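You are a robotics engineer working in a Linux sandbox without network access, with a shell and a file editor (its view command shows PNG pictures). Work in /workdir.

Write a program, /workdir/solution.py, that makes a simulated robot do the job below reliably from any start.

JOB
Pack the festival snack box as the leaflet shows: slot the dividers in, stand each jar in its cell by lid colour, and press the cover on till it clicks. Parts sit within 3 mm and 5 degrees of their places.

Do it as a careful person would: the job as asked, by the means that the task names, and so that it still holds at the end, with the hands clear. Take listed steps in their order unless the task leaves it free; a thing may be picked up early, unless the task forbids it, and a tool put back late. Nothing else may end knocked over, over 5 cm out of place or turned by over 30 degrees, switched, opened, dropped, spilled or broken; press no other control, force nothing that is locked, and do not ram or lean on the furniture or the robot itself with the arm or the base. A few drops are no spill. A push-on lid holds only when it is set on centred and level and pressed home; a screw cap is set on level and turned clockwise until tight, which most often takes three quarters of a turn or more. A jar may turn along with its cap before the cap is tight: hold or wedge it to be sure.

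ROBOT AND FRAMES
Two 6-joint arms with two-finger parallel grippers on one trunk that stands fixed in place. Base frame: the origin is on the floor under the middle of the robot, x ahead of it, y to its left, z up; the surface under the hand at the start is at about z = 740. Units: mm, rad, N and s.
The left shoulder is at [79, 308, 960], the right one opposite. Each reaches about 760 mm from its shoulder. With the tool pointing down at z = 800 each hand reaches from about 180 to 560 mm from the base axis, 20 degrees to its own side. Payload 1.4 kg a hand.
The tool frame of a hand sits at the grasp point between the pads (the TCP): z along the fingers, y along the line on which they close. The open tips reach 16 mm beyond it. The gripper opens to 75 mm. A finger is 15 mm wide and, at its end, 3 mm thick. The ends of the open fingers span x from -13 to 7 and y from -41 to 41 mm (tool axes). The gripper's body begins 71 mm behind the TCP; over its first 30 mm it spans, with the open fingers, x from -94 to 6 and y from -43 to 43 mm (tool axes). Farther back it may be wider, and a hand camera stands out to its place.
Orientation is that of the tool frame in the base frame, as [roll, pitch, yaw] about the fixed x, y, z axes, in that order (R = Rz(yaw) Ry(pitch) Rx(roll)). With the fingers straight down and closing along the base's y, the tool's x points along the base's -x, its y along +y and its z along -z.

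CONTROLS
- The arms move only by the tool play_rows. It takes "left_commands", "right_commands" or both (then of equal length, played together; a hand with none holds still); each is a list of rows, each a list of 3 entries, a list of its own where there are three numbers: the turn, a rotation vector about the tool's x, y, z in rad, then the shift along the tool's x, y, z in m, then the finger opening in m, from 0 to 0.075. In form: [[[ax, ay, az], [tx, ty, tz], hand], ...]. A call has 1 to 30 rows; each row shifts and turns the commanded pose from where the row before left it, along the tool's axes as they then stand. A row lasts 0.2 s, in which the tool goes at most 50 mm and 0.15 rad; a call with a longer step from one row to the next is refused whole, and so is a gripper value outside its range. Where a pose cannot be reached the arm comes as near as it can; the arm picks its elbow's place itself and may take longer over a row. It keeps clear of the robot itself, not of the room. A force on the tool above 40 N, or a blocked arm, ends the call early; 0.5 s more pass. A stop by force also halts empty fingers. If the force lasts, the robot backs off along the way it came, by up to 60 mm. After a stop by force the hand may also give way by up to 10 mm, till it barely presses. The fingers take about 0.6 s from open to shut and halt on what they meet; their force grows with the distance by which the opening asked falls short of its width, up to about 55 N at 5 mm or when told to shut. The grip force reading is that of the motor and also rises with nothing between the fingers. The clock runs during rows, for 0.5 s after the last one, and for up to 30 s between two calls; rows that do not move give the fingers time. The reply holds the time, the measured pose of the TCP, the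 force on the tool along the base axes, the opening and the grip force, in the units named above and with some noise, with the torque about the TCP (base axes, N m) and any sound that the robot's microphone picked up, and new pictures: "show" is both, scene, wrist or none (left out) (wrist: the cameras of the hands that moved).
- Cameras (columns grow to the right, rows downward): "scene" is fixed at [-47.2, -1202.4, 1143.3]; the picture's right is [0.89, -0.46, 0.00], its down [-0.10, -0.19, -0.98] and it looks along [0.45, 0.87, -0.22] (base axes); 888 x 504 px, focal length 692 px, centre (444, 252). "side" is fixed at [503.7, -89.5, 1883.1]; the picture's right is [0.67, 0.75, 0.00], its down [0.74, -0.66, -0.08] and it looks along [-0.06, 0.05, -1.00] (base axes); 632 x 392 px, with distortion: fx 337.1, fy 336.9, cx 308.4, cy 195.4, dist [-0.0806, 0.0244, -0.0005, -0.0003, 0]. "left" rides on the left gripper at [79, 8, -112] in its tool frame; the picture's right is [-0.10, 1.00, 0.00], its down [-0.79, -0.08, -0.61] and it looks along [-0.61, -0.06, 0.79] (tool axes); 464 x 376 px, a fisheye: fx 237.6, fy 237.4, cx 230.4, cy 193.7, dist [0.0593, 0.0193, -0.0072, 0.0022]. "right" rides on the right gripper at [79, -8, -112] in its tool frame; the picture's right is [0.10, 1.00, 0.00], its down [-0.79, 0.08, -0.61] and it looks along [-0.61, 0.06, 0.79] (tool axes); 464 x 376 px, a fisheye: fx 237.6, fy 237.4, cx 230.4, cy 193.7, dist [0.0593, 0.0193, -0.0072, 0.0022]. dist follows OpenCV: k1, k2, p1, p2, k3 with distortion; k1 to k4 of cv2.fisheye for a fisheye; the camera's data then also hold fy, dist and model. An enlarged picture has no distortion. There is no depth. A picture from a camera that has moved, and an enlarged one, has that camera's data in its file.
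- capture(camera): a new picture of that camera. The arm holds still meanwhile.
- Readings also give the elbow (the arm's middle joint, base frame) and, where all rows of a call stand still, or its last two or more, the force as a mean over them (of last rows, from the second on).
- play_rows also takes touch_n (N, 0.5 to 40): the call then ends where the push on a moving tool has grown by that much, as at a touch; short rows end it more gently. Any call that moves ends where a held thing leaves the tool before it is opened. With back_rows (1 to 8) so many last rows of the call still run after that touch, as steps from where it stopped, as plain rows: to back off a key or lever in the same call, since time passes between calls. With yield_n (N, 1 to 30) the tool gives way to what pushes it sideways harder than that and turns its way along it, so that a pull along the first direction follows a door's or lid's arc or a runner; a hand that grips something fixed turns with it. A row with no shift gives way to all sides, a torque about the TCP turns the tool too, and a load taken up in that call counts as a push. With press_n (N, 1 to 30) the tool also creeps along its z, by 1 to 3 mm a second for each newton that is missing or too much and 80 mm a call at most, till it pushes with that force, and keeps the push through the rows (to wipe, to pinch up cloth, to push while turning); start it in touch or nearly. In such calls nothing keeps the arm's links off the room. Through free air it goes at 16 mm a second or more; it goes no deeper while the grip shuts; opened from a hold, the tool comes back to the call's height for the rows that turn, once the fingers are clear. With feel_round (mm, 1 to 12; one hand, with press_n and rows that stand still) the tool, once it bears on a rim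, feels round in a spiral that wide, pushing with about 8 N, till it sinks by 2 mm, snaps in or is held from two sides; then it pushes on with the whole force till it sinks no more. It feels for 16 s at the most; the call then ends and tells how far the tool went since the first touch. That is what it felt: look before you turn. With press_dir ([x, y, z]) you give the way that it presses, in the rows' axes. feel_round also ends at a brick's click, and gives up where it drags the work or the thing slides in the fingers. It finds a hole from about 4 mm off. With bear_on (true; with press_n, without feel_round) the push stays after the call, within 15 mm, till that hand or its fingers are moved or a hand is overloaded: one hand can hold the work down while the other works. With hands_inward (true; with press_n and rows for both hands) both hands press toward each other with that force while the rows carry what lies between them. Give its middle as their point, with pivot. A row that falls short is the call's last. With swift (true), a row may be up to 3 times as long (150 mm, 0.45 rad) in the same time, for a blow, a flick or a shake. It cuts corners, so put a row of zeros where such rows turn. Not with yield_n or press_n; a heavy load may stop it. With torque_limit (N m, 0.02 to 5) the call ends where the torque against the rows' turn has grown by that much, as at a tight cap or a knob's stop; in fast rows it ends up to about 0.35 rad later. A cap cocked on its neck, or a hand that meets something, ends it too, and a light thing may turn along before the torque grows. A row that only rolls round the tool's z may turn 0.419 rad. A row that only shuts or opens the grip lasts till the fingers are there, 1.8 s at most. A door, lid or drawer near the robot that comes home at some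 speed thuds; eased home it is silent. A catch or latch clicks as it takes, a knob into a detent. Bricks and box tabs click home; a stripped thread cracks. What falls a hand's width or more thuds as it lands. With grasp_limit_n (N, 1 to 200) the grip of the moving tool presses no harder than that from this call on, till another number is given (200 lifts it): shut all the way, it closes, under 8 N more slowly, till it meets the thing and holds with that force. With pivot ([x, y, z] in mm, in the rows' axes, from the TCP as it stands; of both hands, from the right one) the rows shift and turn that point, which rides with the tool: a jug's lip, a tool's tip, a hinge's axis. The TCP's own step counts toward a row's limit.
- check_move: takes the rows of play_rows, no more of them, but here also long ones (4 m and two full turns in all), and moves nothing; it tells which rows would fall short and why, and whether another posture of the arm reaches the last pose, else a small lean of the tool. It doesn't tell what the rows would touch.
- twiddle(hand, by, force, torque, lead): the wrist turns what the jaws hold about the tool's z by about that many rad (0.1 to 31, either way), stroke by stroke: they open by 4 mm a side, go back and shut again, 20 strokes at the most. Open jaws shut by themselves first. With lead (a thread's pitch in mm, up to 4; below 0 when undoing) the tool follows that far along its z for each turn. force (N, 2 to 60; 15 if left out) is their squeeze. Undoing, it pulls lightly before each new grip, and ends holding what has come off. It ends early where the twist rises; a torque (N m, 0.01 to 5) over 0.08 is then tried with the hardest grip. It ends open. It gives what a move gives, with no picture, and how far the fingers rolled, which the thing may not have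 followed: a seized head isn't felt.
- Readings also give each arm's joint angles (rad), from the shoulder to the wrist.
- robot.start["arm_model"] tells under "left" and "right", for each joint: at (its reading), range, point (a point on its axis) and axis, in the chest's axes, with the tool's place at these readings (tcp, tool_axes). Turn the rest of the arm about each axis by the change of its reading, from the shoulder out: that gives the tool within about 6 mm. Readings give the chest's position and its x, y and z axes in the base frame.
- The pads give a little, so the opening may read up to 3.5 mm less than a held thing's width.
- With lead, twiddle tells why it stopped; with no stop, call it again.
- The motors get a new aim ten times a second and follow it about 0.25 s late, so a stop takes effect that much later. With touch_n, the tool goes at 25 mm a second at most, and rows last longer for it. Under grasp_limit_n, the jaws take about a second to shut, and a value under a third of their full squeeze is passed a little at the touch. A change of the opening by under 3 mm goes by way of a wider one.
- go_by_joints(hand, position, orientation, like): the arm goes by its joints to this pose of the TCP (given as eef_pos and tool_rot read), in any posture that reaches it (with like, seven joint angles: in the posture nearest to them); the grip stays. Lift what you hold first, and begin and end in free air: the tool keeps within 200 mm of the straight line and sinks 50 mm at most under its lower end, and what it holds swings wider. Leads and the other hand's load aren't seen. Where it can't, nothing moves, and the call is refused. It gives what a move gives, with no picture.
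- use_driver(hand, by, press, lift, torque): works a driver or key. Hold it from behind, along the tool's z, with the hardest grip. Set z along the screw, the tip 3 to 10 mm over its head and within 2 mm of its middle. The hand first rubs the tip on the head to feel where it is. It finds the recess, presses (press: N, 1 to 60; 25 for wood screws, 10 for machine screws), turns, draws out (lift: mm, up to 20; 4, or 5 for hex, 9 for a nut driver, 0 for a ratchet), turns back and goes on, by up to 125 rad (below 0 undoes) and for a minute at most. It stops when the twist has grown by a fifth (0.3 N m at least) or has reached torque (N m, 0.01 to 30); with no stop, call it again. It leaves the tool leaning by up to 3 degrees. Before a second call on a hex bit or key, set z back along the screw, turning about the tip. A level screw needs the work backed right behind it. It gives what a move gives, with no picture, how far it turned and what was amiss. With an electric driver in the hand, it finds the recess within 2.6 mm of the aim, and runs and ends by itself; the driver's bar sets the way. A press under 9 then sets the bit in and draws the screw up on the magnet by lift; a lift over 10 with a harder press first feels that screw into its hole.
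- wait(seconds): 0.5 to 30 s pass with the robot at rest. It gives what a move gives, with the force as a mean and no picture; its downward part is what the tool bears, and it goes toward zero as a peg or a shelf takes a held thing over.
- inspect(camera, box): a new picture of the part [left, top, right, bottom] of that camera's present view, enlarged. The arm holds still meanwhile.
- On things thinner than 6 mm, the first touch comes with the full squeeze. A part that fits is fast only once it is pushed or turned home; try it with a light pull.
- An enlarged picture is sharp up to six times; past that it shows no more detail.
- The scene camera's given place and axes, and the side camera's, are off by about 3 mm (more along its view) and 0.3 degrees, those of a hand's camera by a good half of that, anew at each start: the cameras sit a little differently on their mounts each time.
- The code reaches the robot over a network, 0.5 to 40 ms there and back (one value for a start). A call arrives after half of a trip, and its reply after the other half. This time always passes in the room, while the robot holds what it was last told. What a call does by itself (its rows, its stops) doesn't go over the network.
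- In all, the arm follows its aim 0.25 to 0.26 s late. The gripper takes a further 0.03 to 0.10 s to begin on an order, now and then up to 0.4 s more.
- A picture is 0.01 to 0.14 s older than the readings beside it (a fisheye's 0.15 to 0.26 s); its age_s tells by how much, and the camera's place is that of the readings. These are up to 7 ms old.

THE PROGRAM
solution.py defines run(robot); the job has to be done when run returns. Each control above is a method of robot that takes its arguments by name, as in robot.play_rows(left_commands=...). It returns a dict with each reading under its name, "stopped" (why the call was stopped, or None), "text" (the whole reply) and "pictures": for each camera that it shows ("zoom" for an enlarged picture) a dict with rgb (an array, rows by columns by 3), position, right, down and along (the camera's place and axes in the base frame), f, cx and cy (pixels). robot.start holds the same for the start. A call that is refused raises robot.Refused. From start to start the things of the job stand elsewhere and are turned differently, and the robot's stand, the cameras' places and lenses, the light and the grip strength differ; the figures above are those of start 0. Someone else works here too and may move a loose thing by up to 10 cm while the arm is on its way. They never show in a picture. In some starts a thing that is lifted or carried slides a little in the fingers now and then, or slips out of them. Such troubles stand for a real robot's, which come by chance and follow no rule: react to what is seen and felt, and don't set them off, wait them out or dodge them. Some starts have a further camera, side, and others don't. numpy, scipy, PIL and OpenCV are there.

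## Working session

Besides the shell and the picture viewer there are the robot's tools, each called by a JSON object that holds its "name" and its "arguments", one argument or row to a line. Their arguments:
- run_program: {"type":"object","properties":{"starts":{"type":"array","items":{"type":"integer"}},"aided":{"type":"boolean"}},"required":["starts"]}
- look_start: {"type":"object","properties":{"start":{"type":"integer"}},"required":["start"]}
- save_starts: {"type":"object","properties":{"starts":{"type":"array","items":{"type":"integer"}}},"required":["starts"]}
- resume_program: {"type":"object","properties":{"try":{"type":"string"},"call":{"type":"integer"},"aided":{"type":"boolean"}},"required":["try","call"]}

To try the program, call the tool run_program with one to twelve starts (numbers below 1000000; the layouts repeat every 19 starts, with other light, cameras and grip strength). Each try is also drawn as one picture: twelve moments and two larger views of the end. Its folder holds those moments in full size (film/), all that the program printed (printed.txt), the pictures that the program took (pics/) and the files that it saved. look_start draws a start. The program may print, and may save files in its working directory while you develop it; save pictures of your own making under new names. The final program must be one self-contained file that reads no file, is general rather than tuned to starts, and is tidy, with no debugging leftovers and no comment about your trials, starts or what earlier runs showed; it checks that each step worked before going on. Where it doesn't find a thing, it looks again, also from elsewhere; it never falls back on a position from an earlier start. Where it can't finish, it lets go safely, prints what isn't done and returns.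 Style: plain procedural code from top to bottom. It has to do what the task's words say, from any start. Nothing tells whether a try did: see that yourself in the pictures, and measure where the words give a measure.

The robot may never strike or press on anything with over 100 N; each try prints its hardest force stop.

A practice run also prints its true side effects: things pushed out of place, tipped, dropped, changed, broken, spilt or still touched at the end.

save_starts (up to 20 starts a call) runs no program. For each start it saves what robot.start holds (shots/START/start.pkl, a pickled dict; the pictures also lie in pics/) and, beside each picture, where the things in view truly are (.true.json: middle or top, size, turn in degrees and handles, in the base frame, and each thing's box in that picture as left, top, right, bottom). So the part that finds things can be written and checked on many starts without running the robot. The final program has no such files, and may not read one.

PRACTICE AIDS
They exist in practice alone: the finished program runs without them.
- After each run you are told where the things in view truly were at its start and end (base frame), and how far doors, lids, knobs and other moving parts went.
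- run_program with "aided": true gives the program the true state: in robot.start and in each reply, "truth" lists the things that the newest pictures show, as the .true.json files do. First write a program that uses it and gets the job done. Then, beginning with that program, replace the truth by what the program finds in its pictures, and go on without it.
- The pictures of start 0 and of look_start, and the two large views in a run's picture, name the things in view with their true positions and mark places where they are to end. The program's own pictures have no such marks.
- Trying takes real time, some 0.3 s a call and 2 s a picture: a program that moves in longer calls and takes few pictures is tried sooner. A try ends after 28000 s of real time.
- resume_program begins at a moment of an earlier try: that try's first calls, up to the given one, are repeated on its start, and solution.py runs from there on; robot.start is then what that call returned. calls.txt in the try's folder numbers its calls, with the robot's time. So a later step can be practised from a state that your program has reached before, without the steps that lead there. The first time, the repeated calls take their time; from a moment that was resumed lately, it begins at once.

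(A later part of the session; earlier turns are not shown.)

```bash
cd /workdir && sed -n 1000,1340p solution.py
```

```text
    """Looks in a picture for missing parts that stand on the board. It takes more views to find a lost divider or cover."""
    for kind, (sigma, share, count, farthest) in PROOF.items():
        names = [name for name in missing(w, kind) if kind in COLOURS or name not in w['lost_at']]
        for _, patch in candidates([pic], kind, PATCH[kind][0]) if names else ():
            T = laid_down(w, kind, patch)
            T = by_notches(pic, T) if kind == 'long' else T
            if T is None or not names or overlaps(w, kind, T) or length((T - pic['eye'])[:3, 3]) > farthest:
                continue
            set_state(w, names[0], T, sigma)
            w['kind'][names[0]] = kind
            if measure(w, pic, names[0], share, count):
                names.pop(0)
            else:
                del w['kind'][names[0]]


def in_area(w, point, margin):
    return np.all(w['area'] @ [*point[:2], 1] < margin)


def fallen_guesses(w, pics, kind, fellows):
    """Poses in which a part of this kind may lie, each with its uncertainty."""
    if kind in COLOURS:
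        turns = [shift(yaw=yaw) @ rolled(roll) for roll in (0.7, np.pi / 2) for yaw in np.arange(0, 6.2, 1 / roll)]
        ways, sigma = {kind: [np.eye(4)] + turns}, [5, 5, 5, 0.17, 0.17, 0.17]
    elif kind == 'cover':
        ways, sigma = {kind: [np.eye(4)]}, [4, 4, 5, 0.06, 0.06, 0.03]
    else:
        rolls = {kind: (0, -0.5, 0.5), 'flat ' + kind: (-1.7, -1.2, 1.2, 1.7)}
        ways, sigma = {patch: map(rolled, angles) for patch, angles in rolls.items()}, [7, 3, 4, 0.15, 0.08, 0.03]
    taken = [BLOCK[kind]['planes'] @ inv(T) for T in fellows]
    for patch, turns in ways.items():
        heights, kept = range(19 if patch in ('long', *COLOURS) else 1, 90, 9), []
        spots = [spot for height in heights for spot in candidates(pics, patch, height) if in_area(w, spot[1][:3, 3], 25)]
        for _, T in sorted(spots, key=lambda spot: -spot[0]):
            if all(length((inv(T) @ other)[:3, 3] / [PATCH[patch][1] + 10, PATCH[patch][2] + 10, 30]) > 1 for other in kept):
                kept.append(T)
        for T, turn in itertools.product([T for T in kept if clearance(T[None, :3, 3], taken) > 4][:4], turns):
            own = turn @ shift(z=-PATCH[patch][0])
            yield T @ own, adjoint(inv(own)) * sigma


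def body_texture(pic, T):
    """How uneven the picture is where the snacks of a jar at T would be."""
    uv = project(pic, apply(inv(pic['eye']) @ T, corners((-8, 0, 8), (-8, 0, 8), range(8, 24, 2))))
    return np.std(np.log(sample(pic['rgb'], uv[None]).sum(2) + 24))


def lowest(kind, T):
    return apply(T, BLOCK[kind]['points'])[:, 2].min()


def laid_down(w, kind, T):
    """The pose with the part's lowest face laid on the board or on the floor of the box."""
    block = BLOCK[kind]
    normals, middle = block['planes'][:, :3] @ T[:3, :3].T, apply(T, block['middle'])
    T = frame(Rotation.align_vectors([0, 0, -1], normals[normals[:, 2].argmin()])[0].as_matrix(), middle) @ shift(*-middle) @ T
    return shift(z=BOARD + FLOOR * ('box' in w['kind'] and over_box(w, middle)) - lowest(kind, T)) @ T


def can_lie(w, kind, T):
    """No part lies below the board, or behind the box, where the leaflet shows pictures of them."""
    x, y, _ = apply(inv(pose(w, 'box')) @ T, BLOCK[kind]['middle'])
    return lowest(kind, T) > BOARD - 5 and (x < BOX[0] + 15 or y < -BOX[1])


def discover_fallen(w, pics, name):
    """Looks in several views of one spot for a part in any attitude and at any height. Its known fellows are masked."""
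    kind, best = w['wanted'][name], (0, None)
    fellows = [pose(w, other) for other in w['kind'] if w['kind'][other] == kind]
    mask = [dict(swollen(BLOCK[kind], 2), paint=PAINT_NUMBER['hand'])]
    scenes = [(pic, pic['scene'] + [(inv(pic['eye']) @ T, mask) for T in fellows]) for pic in pics]
    for T, spread in fallen_guesses(w, pics, kind, fellows):
        for scale in (1, 0.4):
            found = fit([(pic, inv(pic['eye']) @ T, scene) for pic, scene in scenes], shape_of(kind, T), scale * spread)
            T, share, count = T @ twist(scale * spread @ found['z']), share_of(found, kind, True), found['good'].sum()
            if share < 0.3:
                break
        merit = share * count ** 0.2
        if kind in COLOURS:
            merit *= 1 + 0.3 * np.tanh(np.median([body_texture(pic, T) for pic in pics]) / 0.1)
        if np.all(np.array([merit, share, count]) > [best[0], *FALLEN_PROOF[kind]]) and can_lie(w, kind, T):
            best = merit, T
    if best[0]:
        laid = laid_down(w, kind, best[1])
        if max(misfit(laid, best[1], BLOCK[kind]['points'])) < 4.5:
            set_resting(w, name, laid, [2, 2, 0, 0, 0, 0.02])
        else:
            set_resting(w, name, best[1], [2, 2, 2, 0.05, 0.02, 0.02])
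        w['kind'][name] = kind


def nearer_hand(point):
    return min(HANDS, key=lambda hand: length(point - SHOULDER[hand]))


def search(w, points, kind=None, distance=330.0, views=VIEWS[:1]):
    """Looks at these points until no part of this kind is missing."""
    for (turn, tilt), point in itertools.product(views, points):
        if missing(w, kind):
            view(w, nearer_hand(point), point, distance, turn, tilt)
    return not missing(w, kind)


def find_box(w):
    """Finds the box and calibrates both arms on it. From then on its place counts as exact, and all else is told from it."""
    w['wanted'] = {'box': 'box'}
    if not search(w, [np.array([x, y, BOARD]) for x in (520, 380, 640) for y in (80, -120, 280, -320)], 'box', 450, VIEWS):
        return False
    for hand in HANDS:
        for distance, turn, tilt in ((330, 0, 0.1), (230, 0.7 * SIDE[hand], 0), (230, -0.6 * SIDE[hand], 0)):
            view(w, hand, pose(w, 'box')[:3, 3], distance, turn, tilt)
    H = locate(w, 'box')[1]
    correct(w, H, np.linalg.cholesky(H @ w['P'] @ H.T + 1e-10 * np.eye(6)), np.zeros(6), 1e6 * np.eye(6))
    return True


def find_parts(w, kind):
    """Looks from three sides for the missing parts of a kind: where they were lost from sight, then all round the box."""
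    points = [w['lost_at'][name] for name in missing(w, kind) if name in w['lost_at']]
    clues = points or [pose(w, name)[:3, 3] for name in w['kind'] if w['kind'][name] == kind] or [pose(w, 'box')[:3, 3]]
    for point in points + sorted(apply(pose(w, 'box'), ROUND_THE_BOX), key=lambda point: length(point - clues, 1).min()):
        pics = [pic for way in VIEWS if missing(w, kind) and (pic := view(w, nearer_hand(point), point, 290, *way))]
        for name in missing(w, kind) if len(pics) > 1 else ():
            discover_fallen(w, pics, name)


def note_fixtures(w):
    """Notes the cleats round the box, the racks in which the dividers stand, and the area that the kit takes up."""
    blocks = [('box', piece) for piece in SHAPES['box'] if piece['paint'] == PAINT_NUMBER['hand']]
    blocks += [(name, solid(corners((-6, 6), (-7.5, 7.5), (0, 6)) + [share * HALF_LENGTH[kind], 0, 0], 'board', False))
               for name, kind in w['kind'].items() if kind in HALF_LENGTH for share in (-0.4, 0.4)]
    w['fixtures'] += [piece['planes'] @ inv(pose(w, name)) for name, piece in blocks]
    w['area'] = ConvexHull(np.vstack([apply(pose(w, name), FEET[kind])[:, :2] for name, kind in w['kind'].items()])).equations


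# ---------------------------------------------------------------- reading the leaflet

def panel_outlines(w, pic):
    """The corners of each dark four-sided patch behind the box: top left, top right, bottom right, bottom left."""
    camera = inv(pose(w, 'box')) @ pic['eye']
    whiteness = cv2.GaussianBlur(pic['rgb'].min(2), (0, 0), 0.8)
    for level in np.geomspace(45, 200, 12):
        mask = cv2.morphologyEx((whiteness < level).astype(np.uint8), cv2.MORPH_OPEN, np.ones((3, 3)))
        for contour in cv2.findContours(mask, cv2.RETR_LIST, cv2.CHAIN_APPROX_SIMPLE)[0]:
            hull = cv2.convexHull(contour)
            quad = cv2.approxPolyDP(hull, 0.025 * cv2.arcLength(hull, True), True)[:, 0].astype(np.float32)
            if len(quad) == 4 and cv2.contourArea(contour) > max(1200, 0.85 * cv2.contourArea(hull)):
                rays = np.c_[(quad - pic['centre']) / pic['f'], np.ones(4)] @ camera[:3, :3].T
                if np.all(rays[:, 0] > 0.05):
                    left, up = (rays[:, 1:] / rays[:, :1]).T
                    by_height = np.argsort(-up)
                    yield quad[sorted(by_height[:2], key=lambda i: -left[i]) + sorted(by_height[2:], key=lambda i: left[i])]


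def read_panel(pic, quad):
    """The lid colours in the leaflet's view from above, far row first and from the left. None for any other patch."""
    frame_corners = np.float32([(1, 1), (1, -1), (-1, -1), (-1, 1)]) * np.float32(BOX[:2])
    warp = cv2.getPerspectiveTransform(frame_corners, quad)
    crossings = corners((PITCH / 2, -PITCH / 2), (PITCH, 0, -PITCH), (0,))[:, :2]
    patch = corners((-1, 0, 1), (-1, 0, 1), (0,))[:, :2]
    spots = np.vstack([CELLS[:, None] + 8 * patch, crossings[:, None] + 4 * patch, 1.15 * frame_corners[:, None] + patch])
    tints = tint(sample(cv2.GaussianBlur(pic['rgb'], (0, 0), 0.8), cv2.perspectiveTransform(spots, warp)))
    hues = USUAL[[PAINT_NUMBER[colour] for colour in COLOURS]]
    votes = np.argmax((tints[:-4] - np.median(tints[-4:], (0, 1))) @ hues.T / length(hues, 1), 2)
    lids, between = votes[:len(CELLS)], votes[len(CELLS):]
    if np.all(lids == lids[:, :1]) and np.mean(between == COLOURS.index('yellow')) > 0.9 and len(set(lids[:, 0])) > 2:
        return [COLOURS[vote] for vote in lids[:, 0]]
    return None


def read_leaflet(w):
    """Looks along the leaflet behind the box until its view from above can be read."""
    for y, tilt, hand in itertools.product((0, 150, -150, 300), (0.45, 0.7), HANDS[::-1]):
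        pic = view(w, hand, apply(pose(w, 'box'), [BOX[0] + 60, y, 40]), 300, 0.4 * SIDE[hand], tilt)
        for quad in panel_outlines(w, pic) if pic else ():
            colours = read_panel(pic, quad)
            if colours:
                return colours
    return None


# ---------------------------------------------------------------- choosing grasps

def grip(axes, point, closing, width, gap, cost):
    """A way to hold a part. closing marks the part's axes that the pads may close along; gap is the opening before."""
    return dict(tool=frame(axes, point - axes @ PAD), closing=np.array(closing), width=width, gap=gap, cost=cost, leans=0)


def divider_grips(on_top, across):
    """By the top edge at these places along it, or across the width if the divider lies flat."""
    grips = [dict(grip(tool_axes(0, tilt), [x, 0, z], [0, 1, 0], 3, 20, 2 * tilt ** 2 + (x / 60) ** 2 + (x > 0) + extra), leans=leans)
             for z, leans, extra in ((20.5, 0.3, 0), (10, 0.8, 3)) for tilt in np.arange(0, 0.75, 0.1) for x in on_top]
    return grips + [grip(rot([np.pi / 2, 0, 0]) @ tool_axes(heading, tilt), [side * x, 0, DIVIDER_HEIGHT / 2], [0, 0, 1],
                         DIVIDER_HEIGHT, 41, 10 * tilt ** 2 + (x / 50) ** 2)
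                    for heading in (0, np.pi) for tilt in (-0.3, 0, 0.3, 0.6) for x in across for side in (-1, 1)]


def jar_grips():
    """By the lid, or by the body if the jar lies on its side."""
    return ([grip(tool_axes(0, tilt), [0, 0, 44.5], [1, 1, 0], 44, 53, 2 * tilt ** 2 + (tilt < 0))
             for tilt in np.r_[-15, -12, -9:10, 12, 15, 18] / 10]
            + [grip(tool_axes(0, tilt), [0, 0, z], [1, 1, 0], 41, 52, 8) for tilt in (-1.5, -1.2, 1.5, 1.8, 2.1) for z in (12, 26)])


GRIPS = dict.fromkeys(COLOURS, jar_grips())
GRIPS.update(long=divider_grips((-20, -42, -74, 20), (20, 74, 92, 106)), short=divider_grips((0, -52), (12, 52, 66, 78)),
             cover=[grip(tool_axes(heading, tilt), [0, 0, 58], [1, 1, 0], 30, 55, 2 * tilt ** 2)
                    for heading in np.arange(12) * np.pi / 12 for tilt in np.arange(0, 0.75, 0.1)])


def grasp_at(w, hand, tool, gap, things, flat):
    """The cost of a pose of the open hand. For a flat part the fingertips may go aside a little, or rest on what it lies on."""
    cost = strain(w, hand, tool) if tool[2, 2] < -0.35 else np.inf
    if cost == np.inf:
        return dict(cost=cost)
    points = apply(tool, hand_points(w, hand, gap))
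    sunk, options = BOARD - points[:, 2].min(), []
    for aside, lift, enough in ((0, 0, 7), (-3.5, 0, 4), (3.5, 0, 4), (0, 6.5, 0))[:4 if flat else 1]:
        step = aside * tool[:3, 1] + [0, 0, max(sunk, lift)]
        options.append((min(clearance(points + step, things), enough), step, max(sunk, lift) > 0))
    room, step, rests = max(options, key=lambda option: option[0])
    if room < -1 or sunk > (14 if flat else -3):
        return dict(cost=np.inf)
    cost = max(cost, strain(w, hand, backed(tool, 38))) + ((7 - room) / 3) ** 2 + 5 * tool[2, 1] ** 2
    return dict(cost=cost, tool=shift(*step) @ tool, gap=gap, rests=rests)


def lean_cost(lean):
    return min(50 * abs(lean), 7 + 10 * abs(lean))


def levelled(T):
    """A divider that lies aslant, turned some way toward the level. Fingers set for that reach past both its edges."""
    turn = np.clip(np.arctan(T[2, 2] / (T[2, 1] + 1e-9)), -0.25, 0.25)
    return T @ shift(z=DIVIDER_HEIGHT / 2) @ rolled(turn) @ shift(z=-DIVIDER_HEIGHT / 2)


def grasps(w, name, T, leans=()):
    """For each hand and grip, the easiest grasp of the part at T. By its top edge a divider may be held leaning."""
    kind, things, found = w['kind'][name], obstacles(w, name), {}
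    if not over_box(w, T[:3, 3]):
        things.append(BLOCK['box']['planes'] @ inv(pose(w, 'box')))
    turns = [shift(yaw=turn) for turn in np.linspace(0, 2 * np.pi, 24 if kind in COLOURS else 2, endpoint=False)]
    for hand, (number, way) in itertools.product(HANDS, enumerate(GRIPS[kind])):
        best = dict(cost=np.inf)
        for lean in [0] + [side * lean for lean in leans for side in (-1, 1) if lean < way['leans']]:
            cost = way['cost'] + lean_cost(lean)
            gap, leaning = way['gap'] + 65 * max(abs(lean) - 0.15, 0), levelled(T) if way['closing'][2] else T @ rolled(lean)
            for turn in turns if cost < best['cost'] else ():
                grasp = grasp_at(w, hand, leaning @ turn @ way['tool'], gap, things, way['closing'][2])
                if cost + grasp['cost'] < best['cost']:
                    found[hand, number] = best = dict(grasp, cost=cost + grasp['cost'], lean=abs(lean))
    return found


def free_spots(w, name):
    """Spots on the board among the parts' first places with room for a jar, those between the arms first."""
    box = pose(w, 'box')
    things = obstacles(w, name) + [BLOCK['box']['planes'] @ inv(box)]
    points = apply(box, corners(range(-200, 100, 20), range(-400, 400, 20), (0,)))
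    spots = []
    for point in sorted(points, key=lambda point: max(length(point - SHOULDER[hand]) for hand in HANDS)):
        if (in_area(w, point, -JAR[0]) and clearance(point[None], things) > 2 * JAR[0]
                and all(length(point - spot) > 70 for spot in spots)):
            spots.append(point)
    return [shift(*spot) for spot in spots[:12]]


def ledges(w, name):
    """Poses of a divider that lies flat across a near corner of the box or the cover, its top edge outward."""
    found = []
    for support, kind in w['kind'].items():
        if kind in ('box', 'cover'):
            T, top = pose(w, support), BLOCK[kind]['points'][:, 2].max()
            for corner, (skew, along) in itertools.product(FEET[kind], ((0, 0), (-0.35, 0), (0.35, 0), (-0.35, -20), (0.35, 20))):
                outward = np.arctan2(*np.sign(corner[1::-1])) + skew
                ledge = T @ shift(*corner[:2], top + 1.5, outward + np.pi / 2) @ shift(along, 40) @ rolled(np.pi / 2)
                above = apply(ledge, corners(np.linspace(-1.1, 1.1, 25) * HALF_LENGTH[w['kind'][name]], (0,), (-10, 14, 38)))
                if apply(T, corner)[0] < T[0, 3] and clearance(above, obstacles(w, name)) > 0:
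                    found.append(ledge)
    return found


def stopovers(w, name):
    """Where a part can be left to be gripped anew: the places for the last stop, and those for a stop before that."""
    if w['kind'][name] in HALF_LENGTH:
        spots = ledges(w, name)
        yield spots
        yield spots + [T @ shift(z=DIVIDER_HEIGHT) @ rolled(np.pi) for T in spots]
    elif w['kind'][name] in COLOURS:
        spots = free_spots(w, name)
        yield spots
        yield spots + [T @ shift(z=JAR[0], yaw=turn) @ rolled(np.pi / 2) @ shift(z=-JAR[1] / 2)
                       for T in spots[::2] for turn in np.arange(4) * np.pi / 2]


def best_transfer(w, name, source, puts):
    """The easiest way to take the part at source with a hand and a grip that can also put it down."""
    takes = grasps(w, name, source, (0.2, 0.4, 0.6, 0.75) if source[2, 2] < 0.99 else ())
    plans = [dict(cost=take['cost'] + puts[hand, number]['cost'], name=name, hand=hand, grip=GRIPS[w['kind'][name]][number],
                  take=take, put=puts[hand, number]) for (hand, number), take in takes.items() if (hand, number) in puts]
    return min(plans, key=lambda plan: plan['cost'], default=None)


def plan_transfer(w, names, place):
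    """The next transfer on the way of one of these parts to a place in the box: straight there, else to a stopover."""
    def puts_at(name, T, onward=0.0):
        found = grasps(w, name, T, () if onward else np.arange(1, 6) * 0.03)
        return {key: dict(put, cost=put['cost'] + onward, place=inv(pose(w, 'box')) @ T, last=not onward)
                for key, put in found.items()}

    puts = {name: puts_at(name, pose(w, 'box') @ place) for name in names}
    plans = [plan for name in names if (plan := best_transfer(w, name, pose(w, name), puts[name]))]
    if plans:
        return min(plans, key=lambda plan: plan['cost'])
    for name in names:
        for stops in stopovers(w, name):
            ways = [way for T in stops if (onward := best_transfer(w, name, T, puts[name]))
                    for way in puts_at(name, T, onward['cost']).items()]
            puts[name] = dict(sorted(ways, key=lambda way: -way[1]['cost']))
            if plan := best_transfer(w, name, pose(w, name), puts[name]):
                return plan
    return None


def slides(w, name):
    """The pushes that move a fallen divider along a free lane, the shortest first."""
    end, things = HALF_LENGTH[w['kind'][name]], obstacles(w, name)
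    for distance, turn in itertools.product((45, 65, 100, 140), (0, np.pi)):
        T = pose(w, name) @ shift(yaw=turn)
        lane = apply(T, corners(end + np.arange(4, distance + 8, 2), (0,), (5, 14, 23)))
        if clearance(lane, things) < -1.5 or not in_area(w, lane[-1], 25):
            continue
        for heading, hand in itertools.product((0, 0.5, -0.5, 1, -1, np.pi), HANDS):
            first, last = (frame(tool_axes(yaw_of(T) + heading), [*apply(T, [x, 0, 12])[:2], BOARD + 12])
                           for x in (-end - 16, -end - 3 + distance))
            if all(grasp_at(w, hand, tool, 0, things, True)['cost'] < 9 for tool in (first, last)):
                yield dict(name=name, hand=hand, first=first, last=last, way=distance * T[:2, 0], after=T @ shift(distance - 5))
                break
```

```bash
cd /workdir && cat src/p8_steps.py
```

```text
# ---------------------------------------------------------------- taking and putting

def attach(w, name, hand):
    """From now on the part rides with the tool; the pads have centred it and set it straight between them."""
    arm, kind = w['arm'][hand], w['kind'][name]
    T, H = relate(w, hand, name)
    held = np.where(arm['grip']['closing'], apply(arm['grip']['tool'], PAD), apply(inv(T), PAD))
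    swing = Rotation.align_vectors([0, 1, 0], T[:3, :3] @ (T[1, :3] * arm['grip']['closing']))[0]
    R = swing.as_matrix() @ T[:3, :3]
    T = frame(R, apply(T, held) * [1, 0, 1] - R @ held)
    A = adjoint(inv(T) @ shift(*PAD))
    turn = 0.012 if kind in HALF_LENGTH else 0.02
    sigma = np.hypot([0.7, 0.3, 0.7, turn, turn, turn], swing.magnitude() * np.array([5, 0, 6, 0, 0.15, 0]))
    set_state(w, name, T, sigma, hand, A @ np.diag([1, 0, 1, 0, 1, 0]) @ np.linalg.inv(A) @ H)
    arm.update(holds=name, weight=WEIGHT[kind])


def take(w, plan):
    """Picks a part up. False if things are not where the grasp was planned for, or the part is not in the fingers."""
    name, hand, grasp = plan['name'], plan['hand'], plan['take']
    arm, known = w['arm'][hand], {other: pose(w, other) for other in w['kind']}
    on_part, pads = inv(known[name]) @ grasp['tool'], PAD + corners((-20, 20), (0,), (0,))
    park(w, OTHER[hand])
    arm.update(gap=75.0, grip=plan['grip'])
    travel(w, hand, backed(grasp['tool'], 55))
    if name not in look(w, hand)['seen'] or any(has_moved(w, other, T) for other, T in known.items()):
        return False
    arm['gap'] = grasp['gap']
    move(w, hand, pose(w, name) @ on_part)
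    settle(w, hand, pose(w, name) @ on_part, pads, 2.0)
    look(w, hand)
    if not has_moved(w, name, known[name]):
        settle(w, hand, pose(w, name) @ on_part, pads, 2.0)
        if grasp['rests']:
            push(w, hand, [3, 6, 8])
        set_gap(w, hand, 0.0)
        if max(arm['grip']['width'] - 5, 0.9) < arm['width'] < arm['grip']['width'] + 3:
            attach(w, name, hand)
            return True
        set_gap(w, hand, grasp['gap'])
    move(w, hand, backed(pose(w, hand), 55))
    return False


def has_moved(w, name, T):
    return name not in w['kind'] or length((pose(w, name) - T)[:3, 3]) > 12


def let_go(w, hand, place, sigma):
    """Opens the fingers and rises; the part is then expected at this place. sigma is along the part, across it and up."""
    arm = w['arm'][hand]
    set_resting(w, arm['holds'], pose(w, 'box') @ place, sigma)
    arm.update(holds=None, weight=0.0)
    set_gap(w, hand, arm['grip']['gap'])
    move(w, hand, backed(pose(w, hand), 55))


def turned_for(w, hand, place, tool):
    """The place for the held part, turned by the part's symmetry so that the tool gets the planned heading."""
    name = w['arm'][hand]['holds']
    turn = yaw_of(inv(pose(w, 'box') @ place) @ tool @ w['value'][name])
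    return place @ shift(yaw=turn if w['kind'][name] in COLOURS else np.pi * np.round(turn / np.pi))


def tool_for(w, hand, place, height=0.0):
    return shift(z=height) @ pose(w, 'box') @ place @ inv(w['value'][w['arm'][hand]['holds']])


def look_with_both(w, hand, name, watched):
    """Whether the hand's own camera or that of the watching hand finds the part."""
    seen = look(w, hand)['seen']
    if watched and name in w['kind']:
        seen |= look(w, OTHER[hand], pose(w, name)[:3, 3], 85)['seen']
    return name in seen and name in w['kind']


def line_up(w, hand, place, height, within, watched=False):
    """Holds the part at this height above its place, until the pictures show it there."""
    name = w['arm'][hand]['holds']
    feet = FEET[w['kind'][name]]
    for _ in range(4):
        look_with_both(w, hand, name, watched)
        sideways, up = misfit(place_of(w, name), shift(z=height) @ place, feet)
        if sideways < within + 0.4 and up < 4:
            return True
        settle(w, hand, tool_for(w, hand, place, height), apply(w['value'][name], feet), within)
    return False


def push(w, hand, forces):
    """Bears lightly down through the pads, a row for each force. Each joint is led by its share."""
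    q = w['arm'][hand]['q']
    return play(w, hand, [q - force * jacobian(hand, q, PAD)[2] / STIFFNESS for force in forces])


def ease_in(w, hand, goal):
    """Lowers the held part lightly onto its opening; a fading wiggle then finds the way in."""
    path = leg(w, hand, pose(w, hand), goal, 5)
    follow(w, hand, path + path[-1:] * 16, np.r_[np.zeros(len(path)), np.linspace(5, 1.5, 16)])


def off_by(w, name, place):
    """How far a part is beside or above its place: a jar by the ends of its axis, other parts by their worst corner."""
    T = inv(place) @ place_of(w, name)
    points = corners((0,), (0,), (0, JAR[1])) if w['kind'][name] in COLOURS else FEET[w['kind'][name]]
    miss = apply(T @ shift(yaw=np.pi * np.round(yaw_of(T) / np.pi)), points) - points
    return max(length(miss[:, :2], 1).max(), miss[:, 2].max()) if T[2, 2] > 0.99 else np.inf


def is_in_place(w, hand, name, place, within, watched=False):
    """Whether the pictures show the part in its place. In doubt the hand also looks from other sides."""
    seen = look_with_both(w, hand, name, watched)
    for turn in (0.6, -0.6):
        if name in w['kind'] and not (seen and off_by(w, name, place) < within):
            pic = view(w, hand, apply(pose(w, name), [0, 0, 30]), 220, turn)
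            seen = seen or pic and name in pic['seen']
    return seen and name in w['kind'] and off_by(w, name, place) < within


def set_down(w, hand, place, within):
    name = w['arm'][hand]['holds']
    travel(w, hand, tool_for(w, hand, place, 45))
    line_up(w, hand, place, 45, 4.0)
    move(w, hand, tool_for(w, hand, place, 3.5), 8)
    line_up(w, hand, place, 3.5, within)
    let_go(w, hand, shift(*(place_of(w, name) - place)[:2, 3]) @ place, [2, 2, 0, 0, 0, 0.02])


def put_jar(w, plan, place):
    set_down(w, plan['hand'], place, 0.9)
    return is_in_place(w, plan['hand'], plan['name'], place, 1.6)


def easiest_lean(w, hand, place):
    return min(np.arange(-5, 6) * 0.03, key=lambda lean: lean_cost(lean) + strain(w, hand, tool_for(w, hand, place @ rolled(lean), 42)))


def put_divider(w, plan, place):
    """Slots a divider in. Where the hand can only hold it leaning, it is let go halfway in and slides home."""
    name, hand = plan['name'], plan['hand']
    travel(w, hand, tool_for(w, hand, place @ rolled(easiest_lean(w, hand, place)), 44))
    watched = watch(w, hand, apply(pose(w, 'box') @ place, [0, 0, 30]))
    for attempt in range(7):
        lean = easiest_lean(w, hand, place)
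        held = place @ rolled(lean)
        loosen(w, name, 0.6 * np.array(SLIDE))
        if line_up(w, hand, held, 42, 1.2 + 0.2 * attempt, watched):
            ease_in(w, hand, tool_for(w, hand, held, 18))
            sideways, height = misfit(place_of(w, name), held, FEET[w['kind'][name]])
            if sideways < 4.5 and height < 24:
                break
            move(w, hand, tool_for(w, hand, held, 42), 8)
    else:
        return False
    if not lean:
        move(w, hand, tool_for(w, hand, place, -2), 5, wiggle=1.5)
        push(w, hand, [2, 4, 6, 6, 3, 0])
    let_go(w, hand, place, [0.4, 0.3, 3 if lean else 1, 0.01, 0.01, 0.002])
    return is_in_place(w, hand, name, place, 2.0, watched)


def press(w, hand, force, **options):
    down = -forward(hand, w['arm'][hand]['q'])[2, :3]
    rows = {hand + '_commands': [[[0, 0, 0], [0, 0, 0], 0.0]] * 15}
    note_reply(w, hand, w['robot'].play_rows(**rows, press_n=force, press_dir=down.tolist(), **options))


def press_home(w, hand):
    """Presses on the held cover, harder and harder until it clicks, and eases off again."""
    for force in (10, 17, 22, 27):
        if force < 20 or 'snap' not in w['heard']:
            press(w, hand, force, bear_on=True)
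    press(w, hand, 2)
    reset_commands(w)
    return 'snap' in w['heard']


def put_cover(w, plan, place):
    """Hooks the cover over one corner of the box, draws it against the walls, lays it level and presses it home."""
    name, hand = plan['name'], plan['hand']
    corner = np.array([-1, -SIDE[hand], 0])
    slope = corner * 3.0 / COVER
    tipped = shift(z=BOX[2]) @ frame(rot([-slope[1], slope[0], 0]), 0) @ shift(yaw=yaw_of(place))
    travel(w, hand, tool_for(w, hand, tipped, 40))
    watched = watch(w, hand, apply(pose(w, 'box'), [0, 0, 40]))
    loosen(w, name, [2, 0, 2, 0.02, 0.03, 0.02])
    line_up(w, hand, tipped, 40, 3.0, watched)
    for _ in range(5):
        line_up(w, hand, shift(*2 * corner) @ tipped, 12, 1.2, watched)
        w['heard'] = ''
        move(w, hand, tool_for(w, hand, shift(*2 * corner) @ tipped, -2), 3)
        move(w, hand, tool_for(w, hand, shift(*-5 * corner) @ tipped, -4), 1.5, wiggle=2.0)
        ease_in(w, hand, tool_for(w, hand, shift(*-2 * corner) @ place, -5))
        look_with_both(w, hand, name, watched)
        if (off_by(w, name, place) < 7.5 or 'snap' in w['heard']) and press_home(w, hand):
            let_go(w, hand, place, [0.7, 0.7, 1.5, 0.01, 0.01, 0.005])
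            return is_in_place(w, hand, name, place, 3.0, watched)
        move(w, hand, tool_for(w, hand, tipped, 12), 8)
        loosen(w, name, [2, 0, 2, 0.02, 0.03, 0.02])
    return False


def transfer(w, plan):
    """Takes a part and puts it where the plan says. True once it is in its last place."""
    name, hand = plan['name'], plan['hand']
    kind, source = w['kind'][name], place_of(w, name)
    if not take(w, plan):
        w['fumbled'].append(name)
        if name in w['kind']:
            loosen(w, name, own_sigma(source, [2, 2, 0, 0, 0, 0.01]))
            if w['fumbled'].count(name) % 2 == 0:
                forget(w, name)
        return False
    place = turned_for(w, hand, plan['put']['place'], plan['put']['tool'])
    if not plan['put']['last']:
        set_down(w, hand, place, 2.5)
        return False
    done = (put_jar if kind in COLOURS else put_cover if kind == 'cover' else put_divider)(w, plan, place)
    if w['arm'][hand]['holds']:
        set_down(w, hand, source, 1.0)
    return done


def slide(w, plan):
    """Pushes a fallen divider along by its end, with the shut fingers on the board."""
    hand, first, last = plan['hand'], plan['first'], plan['last']
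    park(w, OTHER[hand])
    w['arm'][hand]['gap'] = 2.0
    travel(w, hand, backed(first, 55))
    move(w, hand, first, 8)
    move(w, hand, last, 5)
    move(w, hand, backed(shift(*-8 * plan['way'] / length(plan['way'])) @ last, 55))
    forget(w, plan['name'], plan['way'])


# ---------------------------------------------------------------- the job

def pack(w, step):
    """Brings a part to its place in the box, and tries again until the pictures show it there."""
    for _ in range(10):
        find_parts(w, step['kind'])
        names = [name for name, kind in w['kind'].items() if kind == step['kind'] and name not in w['packed']]
        on_box = [name for name in names if over_box(w, pose(w, name)[:3, 3])]
        if on_box:
            names = [min(on_box, key=lambda name: length((place_of(w, name) - step['place'])[:2, 3]))]
        if plan := plan_transfer(w, names, step['place']):
            with contextlib.suppress(Slipped):
                if transfer(w, plan):
                    w['packed'][plan['name']] = step
                    return
        elif step['kind'] in HALF_LENGTH and (plan := plan_slide(w, names, step['place'])):
            slide(w, plan)
        else:
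            for name in names:
                forget(w, name)
            return


def undone(w, steps):
    return [step for step in steps if not any(step is done for done in w['packed'].values())]


def pack_in_order(w, steps):
    """Does these steps in turn. One that fails comes again after those of its kind right behind it. False if it fails again."""
    for _, group in itertools.groupby(steps, key=lambda step: step['kind']):
        group = list(group)
        for _ in range(2):
            for step in undone(w, group):
                pack(w, step)
        if undone(w, group):
            return False
    return True


def check_jars(w):
    """Measures the packed jars afresh. One that has been nudged out of place no longer counts as packed."""
    jars = [name for name, step in w['packed'].items() if step['kind'] in COLOURS]
    for name in jars:
        loosen(w, name, [2, 2, 0, 0, 0, 0])
    seen = set()
    for turn, y in itertools.product((0, 0.6, -0.6), (-PITCH, PITCH)):
        if not turn or any(name not in seen or off_by(w, name, w['packed'][name]['place']) > 2.0 for name in jars):
            point = apply(pose(w, 'box'), [0, y, JAR[1]])
            pic = view(w, nearer_hand(point), point, 230, turn)
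            seen |= pic['seen'] if pic else set()
    for name in jars:
        if name not in seen or off_by(w, name, w['packed'][name]['place']) > 2.0:
            del w['packed'][name]


def steps_of(colours):
    """The leaflet's steps in their order, each with its place in the box."""
    steps = [(f'{which} long divider', 'long', shift(x, 0, FLOOR, np.pi / 2))
             for which, x in (('far', PITCH / 2), ('near', -PITCH / 2))]
    steps += [(f'{which} short divider', 'short', shift(0, y, FLOOR))
              for which, y in (('right', -PITCH), ('middle', 0), ('left', PITCH))]
    steps += [(f'{colour} jar in cell {number + 1}', colour, shift(*CELLS[number], FLOOR))
              for number, colour in enumerate(colours)]
    steps += [('cover', 'cover', shift(z=COVER_SEAT))]
    return [dict(words=words, kind=kind, place=place) for words, kind, place in steps]


def pack_box(w):
    """Does the job as far as it can, and gives what is not done."""
    if not find_box(w):
        return ['everything, as the box was not found']
    colours = read_leaflet(w)
    if colours is None:
        return ['everything, as the leaflet could not be read']
    steps = steps_of(colours)
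    w['wanted'].update({f"{step['kind']} {number}": step['kind'] for number, step in enumerate(steps)})
    search(w, apply(pose(w, 'box'), ROUND_THE_BOX))
    for kind in dict.fromkeys(step['kind'] for step in steps):
        find_parts(w, kind)
    note_fixtures(w)
    for _ in range(3):
        if not pack_in_order(w, steps[:-1]):
            break
        check_jars(w)
        if not undone(w, steps[:-1]):
            pack_in_order(w, steps[-1:])
            break
    return [step['words'] for step in undone(w, steps)]


def run(robot):
    w = new_world(robot)
    not_done = pack_box(w)
    for hand in HANDS:
        park(w, hand)
    print('Not done: ' + '; '.join(not_done) + '.' if not_done else 'The box is packed and its cover has clicked.')
```

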